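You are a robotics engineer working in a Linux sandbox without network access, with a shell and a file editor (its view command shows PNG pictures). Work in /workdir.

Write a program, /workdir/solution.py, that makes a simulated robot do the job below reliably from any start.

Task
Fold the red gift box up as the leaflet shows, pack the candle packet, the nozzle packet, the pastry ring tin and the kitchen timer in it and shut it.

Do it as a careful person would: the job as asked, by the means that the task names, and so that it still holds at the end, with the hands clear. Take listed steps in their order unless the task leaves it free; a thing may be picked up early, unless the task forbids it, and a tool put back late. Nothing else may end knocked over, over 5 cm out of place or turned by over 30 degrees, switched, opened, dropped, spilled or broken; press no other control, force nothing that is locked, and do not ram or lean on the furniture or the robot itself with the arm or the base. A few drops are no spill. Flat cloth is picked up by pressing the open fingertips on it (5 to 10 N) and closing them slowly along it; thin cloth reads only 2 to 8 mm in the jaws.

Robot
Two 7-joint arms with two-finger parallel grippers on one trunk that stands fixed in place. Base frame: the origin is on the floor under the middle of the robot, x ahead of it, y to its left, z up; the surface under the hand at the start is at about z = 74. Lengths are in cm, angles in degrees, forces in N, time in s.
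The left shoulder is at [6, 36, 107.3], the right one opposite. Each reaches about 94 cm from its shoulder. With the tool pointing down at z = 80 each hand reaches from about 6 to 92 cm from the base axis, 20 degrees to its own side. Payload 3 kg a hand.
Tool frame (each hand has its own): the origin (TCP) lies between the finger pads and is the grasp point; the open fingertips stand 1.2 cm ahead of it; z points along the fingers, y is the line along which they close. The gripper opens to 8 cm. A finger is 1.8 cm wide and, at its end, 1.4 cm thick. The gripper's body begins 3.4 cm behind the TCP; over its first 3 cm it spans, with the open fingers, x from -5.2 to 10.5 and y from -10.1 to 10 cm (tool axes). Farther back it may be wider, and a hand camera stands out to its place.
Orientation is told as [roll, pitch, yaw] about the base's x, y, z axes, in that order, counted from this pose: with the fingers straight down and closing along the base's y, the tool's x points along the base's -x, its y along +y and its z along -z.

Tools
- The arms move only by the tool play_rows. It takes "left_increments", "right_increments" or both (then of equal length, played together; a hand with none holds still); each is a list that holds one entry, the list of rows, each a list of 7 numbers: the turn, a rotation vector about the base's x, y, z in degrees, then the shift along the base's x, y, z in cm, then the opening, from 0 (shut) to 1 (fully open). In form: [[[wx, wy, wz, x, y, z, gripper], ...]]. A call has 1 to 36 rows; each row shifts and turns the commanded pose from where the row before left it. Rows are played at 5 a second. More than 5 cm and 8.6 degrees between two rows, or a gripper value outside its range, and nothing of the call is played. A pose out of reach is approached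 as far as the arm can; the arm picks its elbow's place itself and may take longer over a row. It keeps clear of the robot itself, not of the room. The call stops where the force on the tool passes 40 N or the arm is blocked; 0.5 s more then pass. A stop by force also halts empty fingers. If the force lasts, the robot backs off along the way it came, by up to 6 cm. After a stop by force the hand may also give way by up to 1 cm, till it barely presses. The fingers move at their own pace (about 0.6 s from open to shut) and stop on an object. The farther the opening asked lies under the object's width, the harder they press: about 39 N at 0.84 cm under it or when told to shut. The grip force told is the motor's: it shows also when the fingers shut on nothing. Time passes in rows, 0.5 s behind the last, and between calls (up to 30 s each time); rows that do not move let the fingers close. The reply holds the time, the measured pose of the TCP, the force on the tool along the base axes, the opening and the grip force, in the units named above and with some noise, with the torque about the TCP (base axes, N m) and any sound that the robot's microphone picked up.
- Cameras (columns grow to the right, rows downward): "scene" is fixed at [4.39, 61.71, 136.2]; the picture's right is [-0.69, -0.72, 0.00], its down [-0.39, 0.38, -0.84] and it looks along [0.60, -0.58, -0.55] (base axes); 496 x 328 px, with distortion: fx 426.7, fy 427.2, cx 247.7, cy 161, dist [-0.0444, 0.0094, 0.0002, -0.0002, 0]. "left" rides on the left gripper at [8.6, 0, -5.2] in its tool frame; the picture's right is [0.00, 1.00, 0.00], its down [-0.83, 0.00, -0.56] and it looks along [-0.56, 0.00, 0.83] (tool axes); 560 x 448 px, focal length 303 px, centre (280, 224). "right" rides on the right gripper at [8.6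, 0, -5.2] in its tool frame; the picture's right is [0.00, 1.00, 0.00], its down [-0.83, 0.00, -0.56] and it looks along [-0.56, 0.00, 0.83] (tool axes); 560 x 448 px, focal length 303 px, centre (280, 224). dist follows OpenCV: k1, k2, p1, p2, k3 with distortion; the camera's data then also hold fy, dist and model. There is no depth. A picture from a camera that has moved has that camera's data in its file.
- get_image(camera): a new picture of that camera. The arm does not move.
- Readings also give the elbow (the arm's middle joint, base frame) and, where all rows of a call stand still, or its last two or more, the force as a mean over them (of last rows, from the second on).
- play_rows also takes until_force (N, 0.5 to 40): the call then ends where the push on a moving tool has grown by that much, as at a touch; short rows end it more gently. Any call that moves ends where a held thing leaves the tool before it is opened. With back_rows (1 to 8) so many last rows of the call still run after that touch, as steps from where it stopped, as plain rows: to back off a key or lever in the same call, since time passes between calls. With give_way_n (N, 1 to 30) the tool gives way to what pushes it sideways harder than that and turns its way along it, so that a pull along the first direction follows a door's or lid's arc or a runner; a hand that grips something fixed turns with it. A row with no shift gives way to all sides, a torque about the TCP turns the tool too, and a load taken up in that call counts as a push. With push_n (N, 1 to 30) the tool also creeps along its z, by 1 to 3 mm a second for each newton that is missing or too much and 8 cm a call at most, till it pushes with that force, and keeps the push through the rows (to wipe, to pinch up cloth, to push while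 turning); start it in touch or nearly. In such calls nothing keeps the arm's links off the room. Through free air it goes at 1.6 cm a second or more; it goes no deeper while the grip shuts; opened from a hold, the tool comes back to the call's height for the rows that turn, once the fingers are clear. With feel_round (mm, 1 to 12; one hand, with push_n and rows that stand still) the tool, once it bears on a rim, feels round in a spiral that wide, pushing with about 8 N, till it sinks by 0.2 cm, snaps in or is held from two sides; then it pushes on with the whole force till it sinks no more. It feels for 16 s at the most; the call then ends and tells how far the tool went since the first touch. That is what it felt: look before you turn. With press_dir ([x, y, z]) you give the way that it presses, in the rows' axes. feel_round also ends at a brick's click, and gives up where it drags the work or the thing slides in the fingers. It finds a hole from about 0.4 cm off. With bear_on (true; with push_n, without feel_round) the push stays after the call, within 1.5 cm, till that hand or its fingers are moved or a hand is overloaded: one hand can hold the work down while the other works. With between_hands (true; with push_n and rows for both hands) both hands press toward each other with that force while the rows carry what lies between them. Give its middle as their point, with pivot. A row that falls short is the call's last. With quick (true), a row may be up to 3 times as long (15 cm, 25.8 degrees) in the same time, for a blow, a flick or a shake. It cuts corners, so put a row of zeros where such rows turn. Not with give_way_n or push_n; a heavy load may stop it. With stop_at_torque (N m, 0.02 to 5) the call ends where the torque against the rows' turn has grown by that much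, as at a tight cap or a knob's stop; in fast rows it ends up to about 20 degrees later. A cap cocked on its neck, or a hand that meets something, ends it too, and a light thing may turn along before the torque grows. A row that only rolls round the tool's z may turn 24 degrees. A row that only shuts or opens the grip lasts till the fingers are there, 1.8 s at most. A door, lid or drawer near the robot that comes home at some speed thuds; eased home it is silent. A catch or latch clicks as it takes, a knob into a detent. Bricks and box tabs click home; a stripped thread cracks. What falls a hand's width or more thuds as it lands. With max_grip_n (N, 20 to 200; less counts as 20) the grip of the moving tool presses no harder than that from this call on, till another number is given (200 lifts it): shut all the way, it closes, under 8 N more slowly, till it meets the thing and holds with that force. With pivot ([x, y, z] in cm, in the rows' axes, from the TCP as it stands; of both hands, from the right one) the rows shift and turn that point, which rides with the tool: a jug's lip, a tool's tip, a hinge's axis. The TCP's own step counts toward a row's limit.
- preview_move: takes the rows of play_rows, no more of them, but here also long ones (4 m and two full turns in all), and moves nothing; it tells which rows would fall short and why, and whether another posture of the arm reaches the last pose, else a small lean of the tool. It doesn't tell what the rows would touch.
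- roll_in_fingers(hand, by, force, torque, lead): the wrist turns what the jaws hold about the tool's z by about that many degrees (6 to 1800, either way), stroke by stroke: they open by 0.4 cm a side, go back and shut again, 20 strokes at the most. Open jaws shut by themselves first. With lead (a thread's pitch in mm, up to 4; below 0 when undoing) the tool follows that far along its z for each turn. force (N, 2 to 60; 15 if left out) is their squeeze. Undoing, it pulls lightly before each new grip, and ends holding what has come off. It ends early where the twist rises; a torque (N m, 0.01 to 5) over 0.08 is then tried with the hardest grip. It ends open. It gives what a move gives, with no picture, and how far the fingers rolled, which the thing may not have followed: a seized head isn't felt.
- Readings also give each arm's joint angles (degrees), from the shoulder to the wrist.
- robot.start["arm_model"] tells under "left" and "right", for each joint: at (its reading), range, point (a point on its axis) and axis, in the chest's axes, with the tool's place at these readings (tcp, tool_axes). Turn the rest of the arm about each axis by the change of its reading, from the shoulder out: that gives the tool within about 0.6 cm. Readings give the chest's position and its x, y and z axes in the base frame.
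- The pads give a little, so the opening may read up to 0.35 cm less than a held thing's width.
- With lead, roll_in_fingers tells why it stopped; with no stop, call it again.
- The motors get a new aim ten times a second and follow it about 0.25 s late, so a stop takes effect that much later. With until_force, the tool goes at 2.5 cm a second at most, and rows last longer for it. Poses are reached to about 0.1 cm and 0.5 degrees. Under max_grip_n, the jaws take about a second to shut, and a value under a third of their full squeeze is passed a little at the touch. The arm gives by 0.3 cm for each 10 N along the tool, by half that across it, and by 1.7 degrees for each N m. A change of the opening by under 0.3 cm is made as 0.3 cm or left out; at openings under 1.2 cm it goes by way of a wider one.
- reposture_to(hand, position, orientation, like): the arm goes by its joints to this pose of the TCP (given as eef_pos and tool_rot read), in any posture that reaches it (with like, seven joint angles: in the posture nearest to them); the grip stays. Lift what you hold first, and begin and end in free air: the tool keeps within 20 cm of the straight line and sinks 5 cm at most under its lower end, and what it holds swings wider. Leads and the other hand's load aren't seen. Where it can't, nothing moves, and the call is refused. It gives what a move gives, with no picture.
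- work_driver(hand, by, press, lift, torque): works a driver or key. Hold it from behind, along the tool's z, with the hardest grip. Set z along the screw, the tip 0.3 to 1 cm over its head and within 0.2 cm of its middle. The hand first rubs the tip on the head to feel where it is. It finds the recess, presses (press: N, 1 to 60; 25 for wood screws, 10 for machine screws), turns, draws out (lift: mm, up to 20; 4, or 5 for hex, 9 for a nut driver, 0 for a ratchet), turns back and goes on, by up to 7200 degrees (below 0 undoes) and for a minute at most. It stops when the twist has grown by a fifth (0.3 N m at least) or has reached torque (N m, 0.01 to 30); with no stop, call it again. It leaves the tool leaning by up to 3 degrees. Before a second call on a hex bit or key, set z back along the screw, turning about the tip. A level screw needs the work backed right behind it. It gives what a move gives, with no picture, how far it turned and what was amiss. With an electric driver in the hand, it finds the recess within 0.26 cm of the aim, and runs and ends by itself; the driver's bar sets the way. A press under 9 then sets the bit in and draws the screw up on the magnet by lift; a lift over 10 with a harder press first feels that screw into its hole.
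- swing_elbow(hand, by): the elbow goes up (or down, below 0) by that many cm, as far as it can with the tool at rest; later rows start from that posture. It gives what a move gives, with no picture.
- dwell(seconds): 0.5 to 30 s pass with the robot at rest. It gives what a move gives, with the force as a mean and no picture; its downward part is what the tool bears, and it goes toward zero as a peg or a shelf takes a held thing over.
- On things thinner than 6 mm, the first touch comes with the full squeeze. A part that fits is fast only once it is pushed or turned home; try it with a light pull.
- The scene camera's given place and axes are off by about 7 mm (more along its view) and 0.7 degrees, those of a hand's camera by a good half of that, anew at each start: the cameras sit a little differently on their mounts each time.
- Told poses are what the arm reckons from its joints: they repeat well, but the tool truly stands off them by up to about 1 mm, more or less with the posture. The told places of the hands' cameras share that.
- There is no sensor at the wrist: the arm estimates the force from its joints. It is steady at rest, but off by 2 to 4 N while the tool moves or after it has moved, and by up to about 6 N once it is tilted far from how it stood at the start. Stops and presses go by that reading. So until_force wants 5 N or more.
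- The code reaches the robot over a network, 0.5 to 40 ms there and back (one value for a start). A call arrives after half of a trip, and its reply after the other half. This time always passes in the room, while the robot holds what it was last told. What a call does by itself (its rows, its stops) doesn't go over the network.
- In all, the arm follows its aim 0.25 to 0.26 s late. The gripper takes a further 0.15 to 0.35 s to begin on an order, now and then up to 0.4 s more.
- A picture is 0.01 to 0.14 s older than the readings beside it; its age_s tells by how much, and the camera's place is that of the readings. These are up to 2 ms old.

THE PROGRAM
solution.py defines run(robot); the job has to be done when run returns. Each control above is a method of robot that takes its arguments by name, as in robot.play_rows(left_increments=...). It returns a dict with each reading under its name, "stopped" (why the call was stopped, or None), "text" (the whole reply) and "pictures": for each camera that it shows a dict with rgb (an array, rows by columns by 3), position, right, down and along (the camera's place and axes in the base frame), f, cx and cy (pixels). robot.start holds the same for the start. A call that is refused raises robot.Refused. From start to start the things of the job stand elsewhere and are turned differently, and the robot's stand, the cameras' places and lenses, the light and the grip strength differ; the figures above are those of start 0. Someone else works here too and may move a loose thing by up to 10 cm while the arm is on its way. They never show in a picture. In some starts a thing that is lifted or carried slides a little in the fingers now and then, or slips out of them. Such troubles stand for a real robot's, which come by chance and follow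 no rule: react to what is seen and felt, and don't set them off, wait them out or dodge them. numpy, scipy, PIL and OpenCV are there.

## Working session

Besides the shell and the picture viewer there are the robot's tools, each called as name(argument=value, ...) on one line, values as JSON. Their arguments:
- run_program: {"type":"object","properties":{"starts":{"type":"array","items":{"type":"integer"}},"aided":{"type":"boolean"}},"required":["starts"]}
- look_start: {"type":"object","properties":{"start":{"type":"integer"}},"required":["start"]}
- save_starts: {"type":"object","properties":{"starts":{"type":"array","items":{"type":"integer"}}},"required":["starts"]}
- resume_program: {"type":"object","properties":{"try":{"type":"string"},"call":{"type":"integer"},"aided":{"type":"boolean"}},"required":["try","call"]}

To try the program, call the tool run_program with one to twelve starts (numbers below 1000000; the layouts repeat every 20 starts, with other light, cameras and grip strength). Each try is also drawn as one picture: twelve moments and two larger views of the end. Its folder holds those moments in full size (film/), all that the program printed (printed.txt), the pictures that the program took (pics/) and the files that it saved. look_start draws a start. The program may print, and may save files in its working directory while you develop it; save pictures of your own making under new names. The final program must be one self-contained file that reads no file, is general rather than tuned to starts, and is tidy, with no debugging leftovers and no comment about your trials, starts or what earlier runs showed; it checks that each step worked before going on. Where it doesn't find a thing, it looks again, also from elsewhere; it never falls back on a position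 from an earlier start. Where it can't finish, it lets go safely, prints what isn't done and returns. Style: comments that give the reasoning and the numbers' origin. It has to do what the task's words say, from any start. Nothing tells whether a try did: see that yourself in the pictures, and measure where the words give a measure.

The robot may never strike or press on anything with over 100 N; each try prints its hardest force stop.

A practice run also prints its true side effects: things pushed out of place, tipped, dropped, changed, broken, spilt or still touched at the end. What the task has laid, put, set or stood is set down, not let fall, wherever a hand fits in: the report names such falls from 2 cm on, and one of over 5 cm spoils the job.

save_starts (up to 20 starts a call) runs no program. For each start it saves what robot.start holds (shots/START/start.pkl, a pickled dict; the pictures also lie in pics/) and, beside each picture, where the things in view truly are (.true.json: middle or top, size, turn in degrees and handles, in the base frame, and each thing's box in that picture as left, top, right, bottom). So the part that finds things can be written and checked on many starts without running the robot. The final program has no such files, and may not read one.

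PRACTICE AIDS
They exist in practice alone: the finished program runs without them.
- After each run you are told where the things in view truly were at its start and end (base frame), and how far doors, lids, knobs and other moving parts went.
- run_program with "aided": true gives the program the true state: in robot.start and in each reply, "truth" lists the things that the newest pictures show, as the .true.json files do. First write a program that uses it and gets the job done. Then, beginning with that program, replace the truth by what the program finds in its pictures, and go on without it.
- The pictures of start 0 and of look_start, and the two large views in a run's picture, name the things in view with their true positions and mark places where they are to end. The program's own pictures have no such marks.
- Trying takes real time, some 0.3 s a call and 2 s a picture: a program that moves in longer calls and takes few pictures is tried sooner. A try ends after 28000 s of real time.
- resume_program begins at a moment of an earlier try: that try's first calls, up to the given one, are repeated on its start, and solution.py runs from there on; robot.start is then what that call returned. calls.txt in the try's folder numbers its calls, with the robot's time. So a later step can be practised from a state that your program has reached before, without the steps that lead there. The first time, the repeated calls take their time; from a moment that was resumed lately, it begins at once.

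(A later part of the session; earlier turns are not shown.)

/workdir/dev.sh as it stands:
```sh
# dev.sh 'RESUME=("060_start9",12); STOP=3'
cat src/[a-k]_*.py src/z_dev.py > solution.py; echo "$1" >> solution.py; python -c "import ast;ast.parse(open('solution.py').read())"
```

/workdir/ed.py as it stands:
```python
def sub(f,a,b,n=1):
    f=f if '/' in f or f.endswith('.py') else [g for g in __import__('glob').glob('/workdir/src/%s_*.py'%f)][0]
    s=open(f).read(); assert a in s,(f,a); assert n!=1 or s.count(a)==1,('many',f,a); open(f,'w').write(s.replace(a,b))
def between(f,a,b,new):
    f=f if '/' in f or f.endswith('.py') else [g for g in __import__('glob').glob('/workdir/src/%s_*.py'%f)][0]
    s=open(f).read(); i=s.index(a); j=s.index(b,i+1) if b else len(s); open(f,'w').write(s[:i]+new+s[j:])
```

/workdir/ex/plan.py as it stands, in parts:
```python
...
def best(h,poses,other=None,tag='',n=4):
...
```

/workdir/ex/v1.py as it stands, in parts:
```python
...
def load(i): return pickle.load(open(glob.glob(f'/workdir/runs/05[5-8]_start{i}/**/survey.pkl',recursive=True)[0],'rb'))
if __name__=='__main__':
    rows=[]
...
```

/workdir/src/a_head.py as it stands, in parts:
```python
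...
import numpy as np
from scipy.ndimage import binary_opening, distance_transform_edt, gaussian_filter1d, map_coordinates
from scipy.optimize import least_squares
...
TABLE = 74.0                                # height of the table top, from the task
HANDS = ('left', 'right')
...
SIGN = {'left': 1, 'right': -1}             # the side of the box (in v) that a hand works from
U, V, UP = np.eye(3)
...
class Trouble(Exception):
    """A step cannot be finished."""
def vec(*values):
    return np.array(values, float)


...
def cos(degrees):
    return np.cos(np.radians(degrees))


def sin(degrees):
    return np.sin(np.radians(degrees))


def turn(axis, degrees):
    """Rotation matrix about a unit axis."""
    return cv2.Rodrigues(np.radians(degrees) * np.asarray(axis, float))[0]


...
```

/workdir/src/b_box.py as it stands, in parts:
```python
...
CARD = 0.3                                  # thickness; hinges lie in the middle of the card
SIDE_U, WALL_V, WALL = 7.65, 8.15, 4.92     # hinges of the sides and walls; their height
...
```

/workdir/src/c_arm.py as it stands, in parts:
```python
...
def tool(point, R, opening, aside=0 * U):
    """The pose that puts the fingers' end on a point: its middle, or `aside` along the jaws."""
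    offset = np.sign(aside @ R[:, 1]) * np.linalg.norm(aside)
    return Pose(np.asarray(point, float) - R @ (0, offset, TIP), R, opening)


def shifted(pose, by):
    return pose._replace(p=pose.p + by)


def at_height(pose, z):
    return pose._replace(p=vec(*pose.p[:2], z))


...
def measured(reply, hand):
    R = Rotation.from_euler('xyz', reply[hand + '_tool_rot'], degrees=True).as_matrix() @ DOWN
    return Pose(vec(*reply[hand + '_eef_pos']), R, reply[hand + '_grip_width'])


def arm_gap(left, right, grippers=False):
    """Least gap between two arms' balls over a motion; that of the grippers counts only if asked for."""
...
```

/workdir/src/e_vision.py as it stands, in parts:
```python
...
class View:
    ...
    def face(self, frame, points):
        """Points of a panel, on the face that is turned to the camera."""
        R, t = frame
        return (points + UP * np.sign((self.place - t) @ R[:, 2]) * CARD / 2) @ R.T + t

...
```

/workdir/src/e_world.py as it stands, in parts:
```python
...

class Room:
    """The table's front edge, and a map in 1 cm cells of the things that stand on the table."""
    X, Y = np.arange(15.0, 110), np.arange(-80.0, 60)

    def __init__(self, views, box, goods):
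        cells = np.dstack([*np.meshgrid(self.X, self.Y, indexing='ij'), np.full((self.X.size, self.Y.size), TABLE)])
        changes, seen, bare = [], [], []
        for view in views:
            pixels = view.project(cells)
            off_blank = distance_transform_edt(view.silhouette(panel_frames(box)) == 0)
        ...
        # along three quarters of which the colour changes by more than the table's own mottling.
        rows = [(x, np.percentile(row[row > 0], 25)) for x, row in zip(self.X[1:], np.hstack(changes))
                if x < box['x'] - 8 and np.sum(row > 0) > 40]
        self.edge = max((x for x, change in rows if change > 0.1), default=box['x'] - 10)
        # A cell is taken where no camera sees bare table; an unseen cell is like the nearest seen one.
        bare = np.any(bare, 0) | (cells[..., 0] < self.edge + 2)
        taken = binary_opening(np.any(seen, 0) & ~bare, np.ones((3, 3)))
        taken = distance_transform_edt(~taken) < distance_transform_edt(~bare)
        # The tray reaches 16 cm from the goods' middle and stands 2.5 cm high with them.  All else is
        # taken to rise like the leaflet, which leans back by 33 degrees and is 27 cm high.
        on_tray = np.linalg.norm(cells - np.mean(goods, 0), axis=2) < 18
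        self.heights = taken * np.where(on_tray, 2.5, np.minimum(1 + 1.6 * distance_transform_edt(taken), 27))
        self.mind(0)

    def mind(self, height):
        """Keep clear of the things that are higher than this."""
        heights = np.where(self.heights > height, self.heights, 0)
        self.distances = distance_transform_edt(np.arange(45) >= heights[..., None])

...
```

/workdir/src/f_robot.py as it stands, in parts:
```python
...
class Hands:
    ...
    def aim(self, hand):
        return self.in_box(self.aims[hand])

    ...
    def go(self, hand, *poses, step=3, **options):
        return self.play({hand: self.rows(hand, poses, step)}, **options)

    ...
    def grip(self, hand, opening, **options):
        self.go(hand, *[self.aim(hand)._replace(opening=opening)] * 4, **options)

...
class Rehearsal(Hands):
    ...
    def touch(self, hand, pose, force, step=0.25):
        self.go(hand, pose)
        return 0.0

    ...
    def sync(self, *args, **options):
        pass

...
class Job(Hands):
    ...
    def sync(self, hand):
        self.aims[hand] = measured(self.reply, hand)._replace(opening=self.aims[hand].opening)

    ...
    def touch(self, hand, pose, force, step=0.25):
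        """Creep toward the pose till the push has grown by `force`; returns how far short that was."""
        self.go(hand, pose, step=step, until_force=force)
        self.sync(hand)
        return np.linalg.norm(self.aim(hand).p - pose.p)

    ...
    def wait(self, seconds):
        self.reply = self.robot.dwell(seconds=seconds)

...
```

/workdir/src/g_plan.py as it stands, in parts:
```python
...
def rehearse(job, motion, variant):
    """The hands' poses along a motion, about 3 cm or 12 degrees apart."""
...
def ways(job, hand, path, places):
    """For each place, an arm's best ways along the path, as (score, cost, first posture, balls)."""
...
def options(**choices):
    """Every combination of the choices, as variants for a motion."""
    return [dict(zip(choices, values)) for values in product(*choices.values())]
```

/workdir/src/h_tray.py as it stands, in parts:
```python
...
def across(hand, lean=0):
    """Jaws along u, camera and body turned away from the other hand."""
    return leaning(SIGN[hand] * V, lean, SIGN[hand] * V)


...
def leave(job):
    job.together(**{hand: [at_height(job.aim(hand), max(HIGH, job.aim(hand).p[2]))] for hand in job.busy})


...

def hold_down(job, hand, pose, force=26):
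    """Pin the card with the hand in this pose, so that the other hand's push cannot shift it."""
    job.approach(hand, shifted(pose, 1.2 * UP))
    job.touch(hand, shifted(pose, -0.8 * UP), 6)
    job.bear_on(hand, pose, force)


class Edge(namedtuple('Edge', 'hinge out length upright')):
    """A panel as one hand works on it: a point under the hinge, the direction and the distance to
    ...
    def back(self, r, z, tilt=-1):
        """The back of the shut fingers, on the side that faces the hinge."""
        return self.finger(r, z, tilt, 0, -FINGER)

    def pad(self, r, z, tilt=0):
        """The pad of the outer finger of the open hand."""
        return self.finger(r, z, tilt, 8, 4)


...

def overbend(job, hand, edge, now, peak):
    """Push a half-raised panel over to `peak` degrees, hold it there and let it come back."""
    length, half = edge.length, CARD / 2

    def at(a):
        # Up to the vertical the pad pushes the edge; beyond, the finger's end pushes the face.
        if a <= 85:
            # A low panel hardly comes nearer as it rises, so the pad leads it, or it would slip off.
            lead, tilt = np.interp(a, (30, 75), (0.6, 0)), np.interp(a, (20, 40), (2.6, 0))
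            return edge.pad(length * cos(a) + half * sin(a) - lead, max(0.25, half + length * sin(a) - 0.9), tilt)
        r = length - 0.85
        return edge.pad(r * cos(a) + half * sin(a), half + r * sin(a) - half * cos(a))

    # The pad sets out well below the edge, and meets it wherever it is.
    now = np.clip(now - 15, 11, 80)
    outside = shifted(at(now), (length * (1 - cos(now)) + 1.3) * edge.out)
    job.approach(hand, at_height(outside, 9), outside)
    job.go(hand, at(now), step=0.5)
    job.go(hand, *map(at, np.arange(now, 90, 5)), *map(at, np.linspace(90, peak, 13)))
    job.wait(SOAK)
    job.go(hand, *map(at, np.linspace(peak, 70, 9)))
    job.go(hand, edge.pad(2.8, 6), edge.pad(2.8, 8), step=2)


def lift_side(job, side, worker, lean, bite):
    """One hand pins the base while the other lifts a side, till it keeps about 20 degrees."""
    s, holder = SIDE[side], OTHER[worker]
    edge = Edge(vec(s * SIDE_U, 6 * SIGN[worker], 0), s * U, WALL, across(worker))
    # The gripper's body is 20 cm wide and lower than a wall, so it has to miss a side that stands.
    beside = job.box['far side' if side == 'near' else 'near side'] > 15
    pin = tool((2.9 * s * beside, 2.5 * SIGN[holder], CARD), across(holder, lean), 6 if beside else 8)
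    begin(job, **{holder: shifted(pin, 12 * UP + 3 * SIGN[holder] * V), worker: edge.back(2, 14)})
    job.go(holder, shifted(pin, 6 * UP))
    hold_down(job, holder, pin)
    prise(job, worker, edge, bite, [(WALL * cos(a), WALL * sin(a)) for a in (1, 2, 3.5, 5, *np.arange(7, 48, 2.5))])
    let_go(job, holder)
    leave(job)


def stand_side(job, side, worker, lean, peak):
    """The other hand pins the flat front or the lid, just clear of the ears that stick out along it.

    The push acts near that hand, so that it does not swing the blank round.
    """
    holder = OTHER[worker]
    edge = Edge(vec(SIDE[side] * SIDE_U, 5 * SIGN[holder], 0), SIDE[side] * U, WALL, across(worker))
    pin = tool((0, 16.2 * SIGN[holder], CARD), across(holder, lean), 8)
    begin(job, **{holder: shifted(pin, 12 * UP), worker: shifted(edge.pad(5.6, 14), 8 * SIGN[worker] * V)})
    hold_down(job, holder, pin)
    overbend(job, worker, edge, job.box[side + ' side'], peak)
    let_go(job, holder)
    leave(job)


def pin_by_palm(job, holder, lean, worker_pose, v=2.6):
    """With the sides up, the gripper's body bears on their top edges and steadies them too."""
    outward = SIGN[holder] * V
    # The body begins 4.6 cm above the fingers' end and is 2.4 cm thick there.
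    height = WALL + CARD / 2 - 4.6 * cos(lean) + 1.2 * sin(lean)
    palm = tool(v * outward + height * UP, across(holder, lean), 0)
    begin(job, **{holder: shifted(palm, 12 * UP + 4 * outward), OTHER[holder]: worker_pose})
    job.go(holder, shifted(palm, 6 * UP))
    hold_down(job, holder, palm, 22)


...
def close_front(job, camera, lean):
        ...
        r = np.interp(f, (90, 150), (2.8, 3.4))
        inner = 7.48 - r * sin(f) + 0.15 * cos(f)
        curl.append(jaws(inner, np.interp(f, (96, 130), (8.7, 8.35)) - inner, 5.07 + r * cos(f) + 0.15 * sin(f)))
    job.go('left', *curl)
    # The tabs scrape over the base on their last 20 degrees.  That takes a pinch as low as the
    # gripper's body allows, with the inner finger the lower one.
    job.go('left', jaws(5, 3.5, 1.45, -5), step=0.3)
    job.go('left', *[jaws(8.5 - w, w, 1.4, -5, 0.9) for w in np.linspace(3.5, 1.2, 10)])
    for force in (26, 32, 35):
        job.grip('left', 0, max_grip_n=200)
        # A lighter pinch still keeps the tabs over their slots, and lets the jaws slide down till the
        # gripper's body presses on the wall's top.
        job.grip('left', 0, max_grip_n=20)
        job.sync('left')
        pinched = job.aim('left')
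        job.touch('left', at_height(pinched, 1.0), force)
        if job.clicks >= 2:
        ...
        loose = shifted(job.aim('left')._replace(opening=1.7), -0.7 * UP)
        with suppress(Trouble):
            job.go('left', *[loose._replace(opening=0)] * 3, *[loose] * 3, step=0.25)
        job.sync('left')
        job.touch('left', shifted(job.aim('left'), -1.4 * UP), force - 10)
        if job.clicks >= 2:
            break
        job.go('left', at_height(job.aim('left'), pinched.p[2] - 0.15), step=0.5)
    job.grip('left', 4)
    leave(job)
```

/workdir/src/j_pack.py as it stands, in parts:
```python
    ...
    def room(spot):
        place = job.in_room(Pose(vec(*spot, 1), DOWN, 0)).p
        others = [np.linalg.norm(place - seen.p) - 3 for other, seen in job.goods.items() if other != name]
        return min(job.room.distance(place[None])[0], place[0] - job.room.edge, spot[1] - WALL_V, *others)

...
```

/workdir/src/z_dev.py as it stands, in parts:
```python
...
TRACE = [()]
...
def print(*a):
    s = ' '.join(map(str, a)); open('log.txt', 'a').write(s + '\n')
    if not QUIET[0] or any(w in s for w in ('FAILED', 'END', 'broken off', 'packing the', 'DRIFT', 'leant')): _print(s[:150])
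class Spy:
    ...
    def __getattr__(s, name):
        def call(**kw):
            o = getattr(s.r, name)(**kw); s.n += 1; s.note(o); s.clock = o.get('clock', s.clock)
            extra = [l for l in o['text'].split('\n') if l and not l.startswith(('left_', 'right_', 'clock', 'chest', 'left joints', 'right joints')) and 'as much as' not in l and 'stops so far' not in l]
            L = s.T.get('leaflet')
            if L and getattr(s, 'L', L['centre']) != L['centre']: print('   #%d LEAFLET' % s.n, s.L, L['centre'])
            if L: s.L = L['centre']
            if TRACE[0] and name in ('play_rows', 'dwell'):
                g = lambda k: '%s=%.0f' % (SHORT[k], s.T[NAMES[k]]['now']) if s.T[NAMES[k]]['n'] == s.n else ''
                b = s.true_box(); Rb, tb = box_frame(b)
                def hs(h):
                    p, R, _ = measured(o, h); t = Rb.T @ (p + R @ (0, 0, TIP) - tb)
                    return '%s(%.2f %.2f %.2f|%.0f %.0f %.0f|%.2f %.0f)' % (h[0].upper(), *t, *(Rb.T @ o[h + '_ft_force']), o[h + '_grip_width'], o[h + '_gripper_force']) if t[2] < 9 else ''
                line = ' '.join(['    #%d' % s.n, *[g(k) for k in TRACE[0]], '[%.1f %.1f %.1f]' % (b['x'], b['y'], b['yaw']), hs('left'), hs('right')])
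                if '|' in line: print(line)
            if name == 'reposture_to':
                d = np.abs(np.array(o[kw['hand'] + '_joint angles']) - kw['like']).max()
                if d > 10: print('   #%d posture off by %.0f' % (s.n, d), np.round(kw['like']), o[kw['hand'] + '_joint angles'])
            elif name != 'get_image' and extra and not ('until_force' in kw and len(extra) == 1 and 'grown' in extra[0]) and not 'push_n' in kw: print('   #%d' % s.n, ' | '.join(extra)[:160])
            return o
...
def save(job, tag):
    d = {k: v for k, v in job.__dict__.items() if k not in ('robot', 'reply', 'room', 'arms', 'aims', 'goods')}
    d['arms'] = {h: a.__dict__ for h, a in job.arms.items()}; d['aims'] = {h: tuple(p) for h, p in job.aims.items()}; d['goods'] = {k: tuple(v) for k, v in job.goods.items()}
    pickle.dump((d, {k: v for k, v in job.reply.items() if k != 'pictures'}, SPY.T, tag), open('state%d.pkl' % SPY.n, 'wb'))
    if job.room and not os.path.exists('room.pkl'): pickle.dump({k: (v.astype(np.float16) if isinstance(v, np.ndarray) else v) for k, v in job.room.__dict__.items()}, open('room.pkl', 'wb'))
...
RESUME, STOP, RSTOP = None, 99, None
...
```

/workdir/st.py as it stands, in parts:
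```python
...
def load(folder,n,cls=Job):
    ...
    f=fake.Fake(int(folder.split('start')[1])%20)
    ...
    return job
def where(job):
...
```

resume_program(try="075_start30", call=248, aided=true)

```text
start 30: the program ran to its end; ended at 498 s after 36 calls; force stops 0; side effects: none; picture: runs/076_start30/film.png
truly, at the start (base frame, cm): red gift box middle [58.5, -26.3, 74.1], turned -170.0 degrees; candle packet middle [52.3, 11.2, 75.4], turned 10.0 degrees; red gift box inside top [58.5, -26.4, 74.3], turned -170.0 degrees; nozzle packet middle [67.2, 6.5, 75.4], turned 15.0 degrees; pastry ring tin middle [54.0, 3.6, 75.4], turned -78.0 degrees; kitchen timer middle [65.5, 14.1, 75.4], turned -78.0 degrees; white goods tray middle [60.0, 9.0, 74.6], turned -78.0 degrees; red gift box right side middle [48.5, -28.0, 74.1], turned to -0.0 degrees (shut 90.0, open 0.0); red gift box right front ear middle [46.7, -17.4, 74.1], turned to -0.0 degrees (shut 90.0, open 0.0); blue t-shirt middle [81.5, 34.9, 76.8], its own corners (two of the hem, then the upper outer ends) [[75.2, 36.7, 74.2], [78.1, 28.0, 74.2], [81.1, 25.3, 74.1], [77.1, 43.2, 74.1]], the middle of its top edge [91.5, 32.8, 74.2], 20% lying open; red gift box right back ear middle [50.4, -38.4, 74.1], turned to 0.0 degrees (shut 90.0, open 0.0); red gift box front wall middle [56.7, -15.8, 74.1], turned to -0.0 degrees (shut 90.0, open 0.0); red gift box back wall middle [60.3, -36.7, 74.1], turned to -0.0 degrees (shut 90.0, open 0.0); red gift box wall top middle [56.2, -13.1, 74.1], turned to -0.0 degrees (shut 90.0, open 0.0); red gift box inner wall middle [55.7, -10.3, 74.1], turned to 0.0 degrees (shut 90.0, open 0.0); red gift box left side middle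 [68.5, -24.5, 74.1], turned to -0.0 degrees (shut 90.0, open 0.0)
truly, at the end (base frame, cm): red gift box middle [55.0, -26.3, 74.2], turned -150.0 degrees; candle packet middle [52.3, 11.2, 75.4], turned 10.0 degrees; red gift box inside top [55.1, -26.5, 74.3], turned -150.0 degrees; nozzle packet middle [67.2, 6.5, 75.4], turned 15.0 degrees; pastry ring tin middle [54.0, 3.6, 75.4], turned -78.0 degrees; kitchen timer middle [65.5, 14.1, 75.4], turned -78.0 degrees; red gift box wall top middle [51.1, -19.5, 79.1], turned to 84.5 degrees (shut 90.0, open 0.0); red gift box front wall middle [50.9, -19.2, 76.6], turned to 89.4 degrees (shut 90.0, open 0.0); red gift box inner wall middle [51.3, -19.9, 76.7], turned to 94.6 degrees (shut 90.0, open 0.0); red gift box right front ear middle [47.0, -21.9, 76.7], turned to 89.6 degrees (shut 90.0, open 0.0); red gift box left front ear middle [55.2, -17.2, 76.7], turned to 89.6 degrees (shut 90.0, open 0.0); red gift box lid flap middle [70.2, -52.6, 74.2], turned to 0.0 degrees (shut 90.0, open 0.0); red gift box lid middle [65.3, -44.3, 74.1], turned to 0.0 degrees (shut 90.0, open 0.0); red gift box right lid wing middle [57.6, -49.1, 74.2], turned to 0.0 degrees (shut 90.0, open 0.0); red gift box left lid wing middle [73.4, -40.0, 74.2], turned to 0.0 degrees (shut 90.0, open 0.0); red gift box right side middle [48.3, -30.2, 76.6], turned to 88.9 degrees (shut 90.0, open 0.0)
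truly, parts that move: red gift box right side turns from 90 (shut) to 0 (open) degrees: -0 at the start, -0 to 147.1 on the way, 88.9 at the end; red gift box right front ear turns from 90 (shut) to 0 (open) degrees: -0 at the start, -24.8 to 136.3 on the way, 89.6 at the end; red gift box right back ear turns from 90 (shut) to 0 (open) degrees: 0 at the start, -25.2 to 145.6 on the way, 84.3 at the end; red gift box front wall turns from 90 (shut) to 0 (open) degrees: -0 at the start, -0.1 to 90.7 on the way, 89.4 at the end; red gift box back wall turns from 90 (shut) to 0 (open) degrees: -0 at the start, -0.1 to 0.1 on the way, -0 at the end; red gift box wall top turns from 90 (shut) to 0 (open) degrees: -0 at the start, -0.2 to 97.7 on the way, 84.5 at the end; red gift box inner wall turns from 90 (shut) to 0 (open) degrees: 0 at the start, 0 to 104.7 on the way, 94.6 at the end; red gift box left side turns from 90 (shut) to 0 (open) degrees: -0 at the start, -0 to 146.2 on the way, 88.9 at the end
== #284 END keep 0.56 clicks 2
```

```bash
cd /workdir && ls runs | tail -2; tail -22 runs/$(ls runs | tail -1)/log.txt | cut -c1-110 | sed 's/ R(.*//'
```

```text
075_start36
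076_start30
    #257 fr=19 to=16 in=3 [55.0 -26.1 30.0] 
    #258 fr=19 to=16 in=3 [55.0 -26.1 30.0] 
    #259 fr=19 to=16 in=3 [55.0 -26.1 30.0] 
    #260 fr=19 to=16 in=3 [55.0 -26.1 30.0] L(4.93 20.06 3.06|-2 0 2|0.00 34)
    #261 fr=88 to=30 in=8 [55.0 -26.1 30.0] L(4.91 7.35 8.15|0 2 3|0.00 34)
    #262 fr=91 to=46 in=22 [55.0 -26.1 30.0] L(4.92 5.56 6.46|-1 5 5|0.00 34)
    #263 fr=90 to=49 in=20 [55.1 -26.3 30.0] L(4.94 5.59 6.48|1 -0 5|0.00 34)
    #264 fr=89 to=65 in=21 [55.1 -26.3 30.0] L(5.00 5.37 5.71|-1 0 4|0.00 34)
    #265 fr=87 to=72 in=18 [55.4 -27.0 29.0] L(4.81 7.64 5.63|-0 -0 3|4.02 0)
    #266 fr=90 to=98 in=36 [55.2 -26.7 30.0] L(4.97 7.08 3.20|-2 -1 7|3.16 1)
    #267 fr=90 to=98 in=49 [54.9 -26.3 30.0] L(5.03 6.73 1.65|-1 -1 6|3.51 1)
    #268 fr=90 to=76 in=104 [55.0 -26.3 30.0] L(5.02 7.88 1.55|-2 -2 5|0.97 24)
    #269 fr=90 to=76 in=105 [55.0 -26.3 30.0] L(5.03 7.89 1.59|-2 -1 5|0.97 43)
    #270 fr=90 to=76 in=104 [55.0 -26.3 30.0] L(5.04 7.92 1.55|-1 -2 6|0.97 23)
    #271 fr=90 to=79 in=101 [55.0 -26.3 30.0] L(5.07 7.87 1.53|-2 -1 3|0.97 22)
    #272 fr=90 to=81 in=98 [55.0 -26.3 30.0] L(5.02 7.99 0.79|-2 -0 1|1.72 0)
   #272 heard: click, click
    #273 fr=89 to=84 in=95 [55.0 -26.3 30.0] L(5.02 7.88 0.64|-1 0 2|1.72 0)
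    #274 fr=89 to=84 in=95 [55.0 -26.3 30.0] L(5.02 7.97 0.65|-1 -0 3|4.02 0)
  #281 inspect q0.99 err [-0.07 -0.08 -0.11] fr=88.7/89.4 to=88.4/84.5 in=90.0/94.6 NS=88.5/88.9 FS=88.8/88.9 
  #284 inspect q1.00 err [-0.06 -0.07 -0.11] to=89.0/84.5 in=90.0/94.6
== #284 END keep 0.56 clicks 2
```

```bash
cd /workdir && cat > ex/x4.py <<'EOF'
COUNT=2; RSTOP=4; RESUME=[("075_start30",248)]
def PRE(job):
    job.reply = SPY.start; job.busy=list(HANDS)
    for h in HANDS: job.aims[h]=measured(job.reply,h)._replace(opening=0)
    TRACE[0]=("front","top","inner")
    job.wait(0.5)
    job.grip('left', 0, max_grip_n=20)
    for force in (26, 32, 36):
        job.sync('left')
        job.touch('left', at_height(job.aim('left'), 0.2+1.2-0.9), force)
    loose = shifted(job.aim('left')._replace(opening=1.7), -0.7 * UP)
    with suppress(Trouble):
        job.go('left', *[loose._replace(opening=0)] * 3, *[loose] * 3, step=0.25)
    job.sync('left')
    job.touch('left', shifted(job.aim('left'), -1.4 * UP), 20)
    raise Trouble('done')
EOF
sh dev.sh "$(cat ex/x4.py)"
```

```text
(no output)
```

resume_program(try="075_start30", call=269, aided=true)

```text
start 30: the program ran to its end; ended at 499 s after 13 calls; force stops 1, the hardest at 43 N; side effects: none; picture: runs/077_start30/film.png
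truly, at the start (base frame, cm): red gift box middle [58.5, -26.3, 74.1], turned -170.0 degrees; candle packet middle [52.3, 11.2, 75.4], turned 10.0 degrees; red gift box inside top [58.5, -26.4, 74.3], turned -170.0 degrees; nozzle packet middle [67.2, 6.5, 75.4], turned 15.0 degrees; pastry ring tin middle [54.0, 3.6, 75.4], turned -78.0 degrees; kitchen timer middle [65.5, 14.1, 75.4], turned -78.0 degrees; white goods tray middle [60.0, 9.0, 74.6], turned -78.0 degrees; red gift box right side middle [48.5, -28.0, 74.1], turned to -0.0 degrees (shut 90.0, open 0.0); red gift box right front ear middle [46.7, -17.4, 74.1], turned to -0.0 degrees (shut 90.0, open 0.0); blue t-shirt middle [81.5, 34.9, 76.8], its own corners (two of the hem, then the upper outer ends) [[75.2, 36.7, 74.2], [78.1, 28.0, 74.2], [81.1, 25.3, 74.1], [77.1, 43.2, 74.1]], the middle of its top edge [91.5, 32.8, 74.2], 20% lying open; red gift box right back ear middle [50.4, -38.4, 74.1], turned to 0.0 degrees (shut 90.0, open 0.0); red gift box front wall middle [56.7, -15.8, 74.1], turned to -0.0 degrees (shut 90.0, open 0.0); red gift box back wall middle [60.3, -36.7, 74.1], turned to -0.0 degrees (shut 90.0, open 0.0); red gift box wall top middle [56.2, -13.1, 74.1], turned to -0.0 degrees (shut 90.0, open 0.0); red gift box inner wall middle [55.7, -10.3, 74.1], turned to 0.0 degrees (shut 90.0, open 0.0); red gift box left side middle [68.5, -24.5, 74.1], turned to -0.0 degrees (shut 90.0, open 0.0)
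truly, at the end (base frame, cm): red gift box middle [55.2, -26.6, 74.2], turned -150.0 degrees; candle packet middle [52.3, 11.2, 75.4], turned 10.0 degrees; red gift box inside top [55.3, -26.8, 74.3], turned -150.0 degrees; nozzle packet middle [67.2, 6.5, 75.4], turned 15.0 degrees; pastry ring tin middle [54.0, 3.6, 75.4], turned -78.0 degrees; kitchen timer middle [65.5, 14.1, 75.4], turned -78.0 degrees; red gift box wall top middle [51.3, -19.8, 79.0], turned to 92.2 degrees (shut 90.0, open 0.0); red gift box left front ear middle [55.4, -17.4, 76.6], turned to 89.6 degrees (shut 90.0, open 0.0); red gift box front wall middle [51.1, -19.5, 76.6], turned to 89.4 degrees (shut 90.0, open 0.0); red gift box inner wall middle [51.5, -20.1, 76.6], turned to 86.9 degrees (shut 90.0, open 0.0); red gift box left side middle [61.9, -22.8, 76.6], turned to 89.5 degrees (shut 90.0, open 0.0); red gift box right back ear middle [55.0, -36.1, 76.6], turned to 84.3 degrees (shut 90.0, open 0.0); red gift box left back ear middle [63.6, -31.2, 76.6], turned to 82.3 degrees (shut 90.0, open 0.0); red gift box right front ear middle [47.2, -22.2, 76.6], turned to 89.6 degrees (shut 90.0, open 0.0); red gift box back wall middle [60.5, -35.8, 74.2], turned to -0.0 degrees (shut 90.0, open 0.0); red gift box lid middle [65.5, -44.6, 74.1], turned to 0.0 degrees (shut 90.0, open 0.0)
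truly, parts that move: red gift box right side turns from 90 (shut) to 0 (open) degrees: -0 at the start, -0 to 89.5 on the way, 89.5 at the end; red gift box right front ear turns from 90 (shut) to 0 (open) degrees: -0 at the start, -0 to 100.7 on the way, 89.6 at the end; red gift box right back ear turns from 90 (shut) to 0 (open) degrees: 0 at the start, 0 to 84.9 on the way, 84.3 at the end; red gift box front wall turns from 90 (shut) to 0 (open) degrees: -0 at the start, -0 to 91 on the way, 89.4 at the end; red gift box back wall turns from 90 (shut) to 0 (open) degrees: -0 at the start, -0 to 0.5 on the way, -0 at the end; red gift box wall top turns from 90 (shut) to 0 (open) degrees: -0 at the start, -0 to 97.9 on the way, 92.2 at the end; red gift box inner wall turns from 90 (shut) to 0 (open) degrees: 0 at the start, 0 to 109.2 on the way, 86.9 at the end; red gift box left side turns from 90 (shut) to 0 (open) degrees: -0 at the start, -0 to 90.3 on the way, 89.5 at the end
FAILED done
```

```bash
cd /workdir && ls runs | tail -1; tail -22 runs/$(ls runs | tail -1)/log.txt | cut -c1-110 | sed 's/ R(.*//'
```

```text
077_start30
   #249 LEAFLET <function Spy.__getattr__.<locals>.call at 0x7f15dc27fb00> [89.9, -14.3, 87.3]
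    #249 fr=90 to=71 in=109 [55.1 -26.4 30.0] L(4.92 7.94 1.64|-2 -3 6|0.97 42)
    #250 fr=90 to=72 in=109 [55.1 -26.4 30.0] L(4.91 7.94 1.63|-2 -3 6|0.97 23)
    #251 fr=90 to=80 in=100 [55.0 -26.3 30.0] L(4.98 7.84 1.49|-2 -1 3|0.97 20)
   #251 heard: click, click
    #252 fr=90 to=80 in=100 [55.1 -26.4 30.0] L(5.02 7.89 0.73|-3 10 29|1.01 22)
    #253 fr=90 to=81 in=99 [55.2 -26.6 30.0] L(5.03 7.97 0.70|-2 -1 6|0.97 21)
   #253 stopped in row 4 (left hand): the force on the tool passed its limit at 43 N (the readings are from af
    #254 fr=91 to=87 in=92 [55.2 -26.6 30.0] L(5.00 7.91 0.58|-3 3 18|1.68 0)
    #255 fr=90 to=92 in=87 [55.2 -26.6 30.0] L(5.07 7.67 0.53|-1 0 6|1.68 0)
    #256 fr=90 to=92 in=87 [55.2 -26.6 30.0] L(5.06 7.65 0.53|-2 0 7|3.16 0)
    #257 fr=89 to=92 in=87 [55.2 -26.6 30.0] L(5.12 7.65 4.39|-1 -1 1|3.16 0)
    #258  to=92  [55.2 -26.6 30.0] 
    #259  to=92  [55.2 -26.6 30.0] 
FAILED done
```

```bash
cd /workdir && cat > /tmp/e4.py <<'EOF'
from ed import *
sub('z',"getattr(s, 'L', L['centre'])","s.__dict__.get('L', L['centre'])")
between('h',"    for force in (26, 32, 35):","    job.grip('left', 4)\n    leave(job)","""    for force in (26, 31, 35):
        job.grip('left', 0, max_grip_n=200)
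        # A lighter pinch still keeps the tabs over their slots, and friction then drives them in.
        job.grip('left', 0, max_grip_n=20)
        job.sync('left')
        pinched = job.aim('left')
        job.touch('left', shifted(pinched, -2.5 * UP), force)
        # The jaws go on bearing down as they loosen, and the gripper's body presses the wall's top level.
        loose = shifted(job.aim('left')._replace(opening=1.7), -0.6 * UP)
        with suppress(Trouble):
            job.go('left', *[loose._replace(opening=0)] * 3, *[loose] * 3, step=0.25)
        job.sync('left')
        job.touch('left', shifted(job.aim('left'), -1.8 * UP), force - 6)
        job.go('left', at_height(job.aim('left'), pinched.p[2] - 0.15), step=0.5)
        if job.clicks >= 2:
            break
""")
W='/workdir/src/e_world.py'
sub(W,'''class Room:
''','''def leaflet_heights(cells, taken):
    """The leaflet is 42 cm wide and leans back from its foot, by 19 cm at its height of 27 cm.

    The cameras see the table under its sides, so it is placed by the foot alone: the longest
    straight front edge that a thing has.
    """
    front = cells[1:][taken[1:] & ~taken[:-1]]

    def support(left_end, yaw):
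        behind, along, _ = ((front - left_end) @ turn(UP, yaw)).T
        return np.sum((np.abs(behind - 0.5) < 1) & (np.abs(along + 20.5) < 21))

    left_end, yaw = max(product(front, range(-30, 31, 2)), key=lambda foot: support(*foot), default=(-99 * U, 0))
    behind, along, _ = np.moveaxis((cells - left_end) @ turn(UP, yaw), -1, 0)
    return np.clip(1.4 * behind, 1, 27) * (np.abs(behind - 10.5) < 11) * (np.abs(along + 21) < 22)


class Room:
''')
between(W,"        # The tray reaches 16 cm","        self.mind(0)","""        # The tray reaches 16 cm from the goods' middle and stands 2.5 cm high with them.  Other things
        # are taken to be mounds, as steep as the leaflet.
        on_tray = np.linalg.norm(cells - np.mean(goods, 0), axis=2) < 18
        mounds = taken * np.where(on_tray, 2.5, np.minimum(1 + 1.6 * distance_transform_edt(taken), 27))
        self.heights = np.maximum(mounds, leaflet_heights(cells, taken))
""")
sub('h',"def hold_down(job, hand, pose, force=26):","def hold_down(job, hand, pose, force=24):")
EOF
PYTHONPATH=. python /tmp/e4.py
cat > w.py <<'EOF'
exec(open('/workdir/st.py').read())
import re
for folder in sorted(glob.glob('runs/07[245]_start*')):
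    try: r=pickle.load(open(folder+'/room.pkl','rb'))
    except Exception: continue
    st=sorted(glob.glob(folder+'/state*.pkl'),key=lambda f:int(re.findall(r'\d+',f)[-1]))
    L=pickle.load(open(st[1],'rb'))[2].get('leaflet')
    if not L: print(folder,'no truth'); continue
    X,Y=Room.X,Room.Y
    cells=np.dstack([*np.meshgrid(X,Y,indexing='ij'),np.full((X.size,Y.size),TABLE)])
    h=leaflet_heights(cells,r['heights']>0)
    P=(cells[h>0]-vec(*L['centre']))@turn(UP,L['yaw']+90)
    low=(cells[(h>0)&(h<2)]-vec(*L['centre']))@turn(UP,L['yaw']+90)
    print(folder[5:],L['centre'][:2],L['yaw'],L['size'][:2],'behind %.1f..%.1f along %.1f..%.1f foot %.1f..%.1f'%(P[:,0].min(),P[:,0].max(),P[:,1].min(),P[:,1].max(),low[:,1].min(),low[:,1].max()))
EOF
python w.py
```

```text
072_start0 [94.1, -15.4] -88.0 [42.0, 19.3] behind -10.8..11.6 along -22.0..20.7 foot -21.3..20.7
runs/072_start11 no truth
072_start13 [92.2, -36.2] -88.0 [42.0, 19.3] behind -11.0..10.9 along -24.2..19.6 foot -23.5..19.6
runs/072_start5 no truth
074_start0 [94.1, -15.4] -88.0 [42.0, 19.3] behind -10.9..11.1 along -22.0..21.8 foot -21.3..21.8
runs/074_start11 no truth
074_start14 [81.0, -18.8] -79.0 [42.0, 19.3] behind -11.1..11.3 along -24.8..19.5 foot -24.8..19.2
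runs/074_start17 no truth
runs/074_start2 no truth
runs/074_start3 no truth
075_start21 [76.4, -24.2] -79.0 [42.0, 19.3] behind -11.4..11.2 along -25.8..18.5 foot -25.3..18.5
075_start24 [82.6, -13.3] -77.0 [42.0, 19.3] behind -11.5..11.0 along -23.2..21.1 foot -22.8..21.1
075_start25 [87.3, -21.4] -82.0 [42.0, 19.3] behind -11.9..11.2 along -26.6..18.0 foot -25.3..18.0
runs/075_start26 no truth
075_start28 [79.4, -13.8] -83.0 [42.0, 19.3] behind -11.2..11.3 along -29.7..14.4 foot -29.3..14.2
runs/075_start30 no truth
075_start32 [88.8, -19.9] -90.0 [42.0, 19.3] behind -10.8..10.2 along -21.1..20.9 foot -21.1..20.9
075_start33 [92.2, -36.2] -88.0 [42.0, 19.3] behind -11.1..10.9 along -25.2..18.6 foot -24.5..18.6
075_start35 [77.7, -1.0] -89.0 [42.0, 19.3] behind -11.1..10.6 along -24.2..18.2 foot -23.8..18.2
075_start36 [90.4, -26.7] -86.0 [42.0, 19.3] behind -12.5..10.5 along -31.0..13.5 foot -29.6..13.5
```

```bash
cd /workdir && cat > w.py <<'EOF'
exec(open('/workdir/st.py').read())
import re
from PIL import Image
out=[];pics=[]
for folder in ['runs/075_start%d'%i for i in (21,25,28,36)]:
    r=pickle.load(open(folder+'/room.pkl','rb'))
    st=sorted(glob.glob(folder+'/state*.pkl'),key=lambda f:int(re.findall(r'\d+',f)[-1]))
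    L=pickle.load(open(st[1],'rb'))[2].get('leaflet')
    h=r['heights'].astype(float); img=np.where(h>0,80+h*6,0).astype(np.uint8); img=cv2.resize(cv2.cvtColor(img,cv2.COLOR_GRAY2RGB),None,fx=3,fy=3,interpolation=cv2.INTER_NEAREST)
    c=np.array([(a*9.65,b*21,0) for a,b in((-1,-1),(-1,1),(1,1),(1,-1))])@turn(UP,L['yaw']+90).T+L['centre']
    cv2.polylines(img,[np.round((np.c_[c[:,1]+80,c[:,0]-15]+.5)*3).astype(np.int32)],True,(255,0,0))
    out.append(img[::-1,::-1])
    f=sorted(glob.glob(folder+'/pics/*left*.png'))[1]; pics.append(cv2.resize(np.array(Image.open(f).convert('RGB')),(420,336)))
Image.fromarray(np.vstack([np.hstack(out),np.hstack(pics)])).save('v/leaf.png')
EOF
python w.py
```

```text
(no output)
```

View /workdir/v/leaf.png

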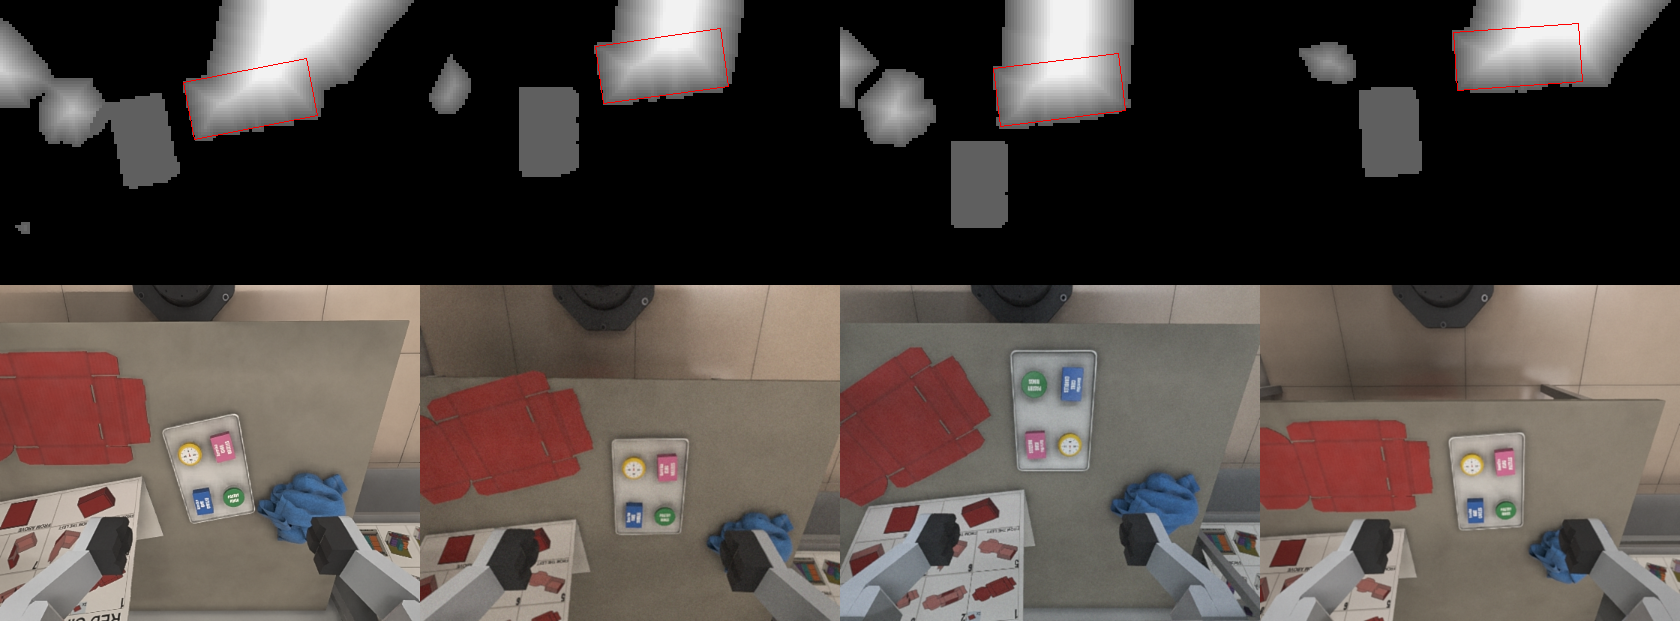

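```bash
cd /workdir && cat > /tmp/e5.py <<'EOF'
from ed import *
W='/workdir/src/e_world.py'
between(W,'def leaflet_heights','class Room:','''def leaflet_heights(cells, taken):
    """The leaflet stands on 42 by 19 cm and leans back from its front edge, to a height of 27 cm.

    It is placed by its front left corner, which the cameras see best.
    """
    outline = cells[taken & ~binary_erosion(taken)]

    def offsets(points, corner, yaw):
        return np.moveaxis((points - corner) @ turn(UP, yaw), -1, 0)[:2]

    def support(placing):
        behind, left = offsets(outline, *placing)
        return np.sum((np.minimum(abs(behind), abs(left)) < 1) & (abs(behind - 9) < 10) & (abs(left + 20.5) < 21.5))

    behind, left = offsets(cells, *max(product(outline, range(-30, 31, 3)), key=support, default=(-99 * U, 0)))
    return np.clip(1.4 * behind, 1, 27) * (abs(behind - 10.5) < 11) * (abs(left + 21) < 22)


''')
sub('a','import binary_opening,','import binary_erosion, binary_opening,')
EOF
PYTHONPATH=. python /tmp/e5.py
cat > w.py <<'EOF'
exec(open('/workdir/st.py').read())
import re
for folder in sorted(glob.glob('runs/07[245]_start*')):
    try: r=pickle.load(open(folder+'/room.pkl','rb'))
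    except Exception: continue
    st=sorted(glob.glob(folder+'/state*.pkl'),key=lambda f:int(re.findall(r'\d+',f)[-1]))
    L=next((L for f in st for L in [pickle.load(open(f,'rb'))[2].get('leaflet')] if L),None)
    if not L: continue
    X,Y=Room.X,Room.Y
    cells=np.dstack([*np.meshgrid(X,Y,indexing='ij'),np.full((X.size,Y.size),TABLE)])
    h=leaflet_heights(cells,r['heights']>0)
    P=(cells[h>0]-vec(*L['centre']))@turn(UP,L['yaw']+90)
    print(folder[5:],'behind %.1f..%.1f along %.1f..%.1f'%(P[:,0].min(),P[:,0].max(),P[:,1].min(),P[:,1].max()),end=' | ')
EOF
time python w.py
```

```text
072_start0 behind -11.8..12.6 along -22.9..22.7 | 072_start11 behind -11.6..11.9 along -23.3..21.6 | 072_start13 behind 15.3..16.7 along -44.4..-3.4 | 072_start5 behind -11.4..11.7 along -22.7..21.8 | 074_start0 behind -10.7..11.6 along -21.9..22.1 | 074_start11 behind 23.6..28.0 along -31.1..10.6 | 074_start14 behind -10.7..11.6 along -22.8..21.4 | 074_start17 behind 25.7..26.4 along -44.6..-3.6 | 074_start2 behind -10.9..11.6 along -22.3..21.8 | 074_start3 behind -11.7..11.3 along -22.9..22.1 | 075_start21 behind -10.1..12.3 along -22.5..21.7 | 075_start24 behind -10.3..12.2 along -22.4..21.9 | 075_start25 behind -11.4..11.7 along -22.6..21.9 | 075_start28 behind -11.0..11.5 along -22.1..22.2 | 075_start30 behind -11.8..10.2 along -22.2..21.8 | 075_start32 behind -11.8..11.2 along -22.1..22.9 | 075_start33 behind 15.3..16.7 along -44.4..-3.4 | 075_start35 behind 31.0..31.7 along -18.5..23.5 | 075_start36 behind 15.0..17.9 along -52.5..-10.6 | 
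real	0m4.133s
user	0m4.193s
sys	0m0.060s
```

```bash
cd /workdir && sed -i 's/~binary_erosion(taken)\]/~binary_erosion(taken, border_value=1)]/' src/e_world.py && python w.py | tr '|' '\n' | awk '{print $1,$3,$5}' | tr '\n' '|'
cat > w2.py <<'EOF'
exec(open('/workdir/st.py').read())
src=open('src/h_tray.py').read(); a=src.index('def stand_side'); b=src.index('def pin_by_palm')
exec(src[a:b].replace('lean, peak)','lean, peak, v=5, u=0)').replace('5 * SIGN[holder], 0)','v * SIGN[holder], 0)').replace('tool((0, 16.2 * SIGN[holder], CARD), across(holder, lean), 8)','tool((u, 16.2 * SIGN[holder], CARD), across(holder, lean), 8 + u)'))
job=load('075_start32',50); job.room.clearance=lambda b:9
XS,YS,YAWS=(47,52,57,62),(-36,-28,-20,-11),(-40,-25,-10,10,35)
places=[dict(job.box,x=x,y=y,yaw=yaw) for yaw in YAWS for x in XS for y in YS]
def scores(motion,variants):
    S=np.zeros(len(places))
    for v in variants:
        todo=[i for i in range(len(places)) if S[i]<3]
        if not todo: break
        path=rehearse(job,motion,v); P=[places[i] for i in todo]
        for i,L,R in zip(todo,*(ways(job,h,path,P*1+P[:1]) for h in HANDS)):
            for l,r in product(L,R):
                s=min(l[0],r[0])
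                if s>S[i]: S[i]=max(S[i],min(s,arm_gap(l[3],r[3])))
    return S
def show(t,S):
    print(t); 
    for yaw,row in zip(YAWS,S.reshape(5,4,4)): print('%4d'%yaw,'  '.join(''.join('.' if s<1.5 else str(int(s)) for s in r) for r in row))
if __name__=='__main__':
    job.box['near side']=0
    show('lift',scores(lift_side,options(bite=[.5],side=['near'],lean=(22,14),worker=HANDS)))
    job.box['near side']=23
    base=dict(side=['near'],peak=[131],lean=(22,14),worker=HANDS)
    S=scores(stand_side,options(**base)); show('stand',S)
    S1=scores(stand_side,options(v=[0],**base)); show('v=0',np.maximum(S,S1))
    S2=scores(stand_side,options(v=[-4],**base)); show('v=-4',np.maximum(S,S2))
    S3=scores(stand_side,options(u=[-3],**base)); show('u=-3',np.maximum(S,S3))
EOF
time python w2.py
```

```text
072_start0 -11.8..12.6 -22.9..22.7|072_start11 -11.6..11.9 -23.3..21.6|072_start13 -10.8..11.5 -22.1..21.9|072_start5 -11.4..11.7 -22.7..21.8|074_start0 -10.7..11.6 -21.9..22.1|074_start11 -11.6..11.9 -23.3..21.6|074_start14 -10.7..11.6 -22.8..21.4|074_start17 -11.9..11.8 -24.3..21.1|074_start2 -10.9..11.6 -22.3..21.8|074_start3 -11.7..11.3 -22.9..22.1|075_start21 -10.1..12.3 -22.5..21.7|075_start24 -10.3..12.2 -22.4..21.9|075_start25 -11.4..11.7 -22.6..21.9|075_start28 -11.0..11.5 -22.1..22.2|075_start30 -11.8..10.2 -22.2..21.8|075_start32 -11.8..11.2 -22.1..22.9|075_start33 -10.8..11.5 -22.1..21.9|075_start35 -10.6..12.1 -25.2..18.8|075_start36 -11.5..10.8 -30.8..13.5|  |lift
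 -40 1..3  4343  4434  2444
 -25 3234  4444  4444  4444
 -10 4444  4444  4444  4444
  10 1344  .344  .444  .434
  35 2..2  4434  2444  .444
stand
 -40 .234  .222  ..33  ..44
 -25 .134  3444  .444  .234
 -10 .433  3344  4444  4444
  10 ..44  2344  4444  4444
  35 ..13  1244  4444  4444
v=0
 -40 .234  .344  ..44  ..44
 -25 .334  3444  .444  .444
 -10 .444  3444  4444  4444
  10 .444  2444  4444  4444
  35 .444  4444  4444  4444
v=-4
 -40 .234  .224  .334  ..44
 -25 4334  3444  .444  .444
 -10 4444  3444  4444  4444
  10 4444  3444  4444  4444
  35 3444  4444  4444  4444
u=-3
 -40 .234  2334  .133  ..44
 -25 .134  3444  4444  .434
 -10 .434  3444  4444  4444
  10 ..44  2344  4444  4444
  35 ..13  1244  4444  4444
real	0m21.348s
user	0m20.503s
sys	0m0.806s
```

```bash
cd /workdir && cat > /tmp/e6.py <<'EOF'
from ed import *
W='/workdir/src/e_world.py'
sub(W,"        return np.sum((np.minimum(abs(behind), abs(left)) < 1) & (abs(behind - 9) < 10) & (abs(left + 20.5) < 21.5))",
"        nearness = np.clip(2.2 - np.minimum(abs(behind), abs(left)), 0, 1.5)\n        return nearness[(abs(behind - 9) < 11) & (abs(left + 20) < 22)].sum()")
sub(W,"range(-30, 31, 3)","range(-30, 31, 2)")
sub('h','''def overbend(job, hand, edge, now, peak):
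    """Push a half-raised panel over to `peak` degrees, hold it there and let it come back."""
''','''def overbend(job, hand, edge, now, peak, slant=0):
    """Push a half-raised panel over to `peak` degrees, hold it there and let it come back.

    With a slant the fingers go ahead of the wrist, which saves the arm some reach.
    """
''')
sub('h','''        # Up to the vertical the pad pushes the edge; beyond, the finger's end pushes the face.
''','''        tilt = np.interp(a, (20, 40, 90), (2.6, slant / 3, slant))
        # Up to the vertical the pad pushes the edge; beyond, the finger's end pushes the face.
''')
sub('h',"            lead, tilt = np.interp(a, (30, 75), (0.6, 0)), np.interp(a, (20, 40), (2.6, 0))\n","            lead = np.interp(a, (30, 75), (0.6, 0))\n")
sub('h',"half + r * sin(a) - half * cos(a))","half + r * sin(a) - half * cos(a), tilt)")
sub('h',"job.go(hand, edge.pad(2.8, 6), edge.pad(2.8, 8), step=2)","job.go(hand, edge.pad(2.8, 6, slant / 2), edge.pad(2.8, 8, slant / 2), step=2)")
sub('h',"def lift_side(job, side, worker, lean, bite):","def lift_side(job, side, worker, lean, bite, v):")
sub('h','''    """One hand pins the base while the other lifts a side, till it keeps about 20 degrees."""''','''    """One hand pins the base, `v` from its middle, while the other lifts a side till it keeps about 20 degrees."""''')
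sub('h',"edge = Edge(vec(s * SIDE_U, 6 * SIGN[worker], 0), s * U, WALL, across(worker))","edge = Edge(vec(s * SIDE_U, (8.5 - v) * SIGN[worker], 0), s * U, WALL, across(worker))")
sub('h',"pin = tool((2.9 * s * beside, 2.5 * SIGN[holder], CARD)","pin = tool((2.9 * s * beside, v * SIGN[holder], CARD)")
sub('h',"def stand_side(job, side, worker, lean, peak):","def stand_side(job, side, worker, lean, peak, v, slant):")
sub('h',"    The push acts near that hand, so that it does not swing the blank round.","    The push acts `v` from the middle toward that hand, so that it does not swing the blank round.")
sub('h',"SIDE_U, 5 * SIGN[holder], 0)","SIDE_U, v * SIGN[holder], 0)")
sub('h',"overbend(job, worker, edge, job.box[side + ' side'], peak)","overbend(job, worker, edge, job.box[side + ' side'], peak, slant)")
EOF
PYTHONPATH=. python /tmp/e6.py;  python w.py | tr '|' '\n' | awk '{print $5}' | tr '\n' '|'
sed -i '/^src=open/d; /^exec(src/d; /^if __name__/,$d' w2.py; cat > w3.py <<'EOF'
exec(open('w2.py').read())
job.box['near side']=0
base=dict(bite=[.5],side=['near'],worker=HANDS)
show('lift',scores(lift_side,options(v=(2.5,6.5),lean=(22,14,32),**base)))
job.box['near side']=23
base=dict(side=['near'],peak=[131],lean=(22,14),worker=HANDS)
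show('slant',scores(stand_side,options(v=[5],slant=(0,25),**base)))
show('slant+v',scores(stand_side,options(v=[5,0],slant=(0,25),**base)))
show('slant+v',scores(stand_side,options(v=[5,0,-4],slant=(0,25),**base)))
EOF
time python w3.py
```

```text
-22.0..22.7|-22.8..21.6|-21.9..22.1|-22.7..21.8|-22.0..21.8|-22.8..21.6|-22.8..21.4|-22.3..23.0|-22.2..21.8|-21.9..22.1|-22.8..21.4|-22.4..21.9|-22.6..21.9|-22.1..22.2|-22.2..22.1|-21.1..22.9|-21.9..22.1|2.4..50.5|-23.1..21.4||lift
 -40 3.33  4343  4434  2444
 -25 3334  4444  4444  4444
 -10 4444  4444  4444  4444
  10 3344  3344  3444  4434
  35 2234  4434  4444  4444
slant
 -40 .244  2333  .333  .444
 -25 2134  3444  .444  .334
 -10 .443  3344  4444  4444
  10 .344  2344  4444  4444
  35 ..23  1244  4444  4444
slant+v
 -40 1234  4333  4333  .444
 -25 4334  3444  .444  .334
 -10 4443  3344  4444  4444
  10 .444  2344  4444  4444
  35 .443  4444  4444  4444
slant+v
 -40 1244  4343  4333  .444
 -25 4334  3444  4444  .334
 -10 4433  3344  4444  4444
  10 4444  3344  4444  4444
  35 3443  4434  4434  4444
real	0m29.811s
user	0m29.269s
sys	0m0.570s
```

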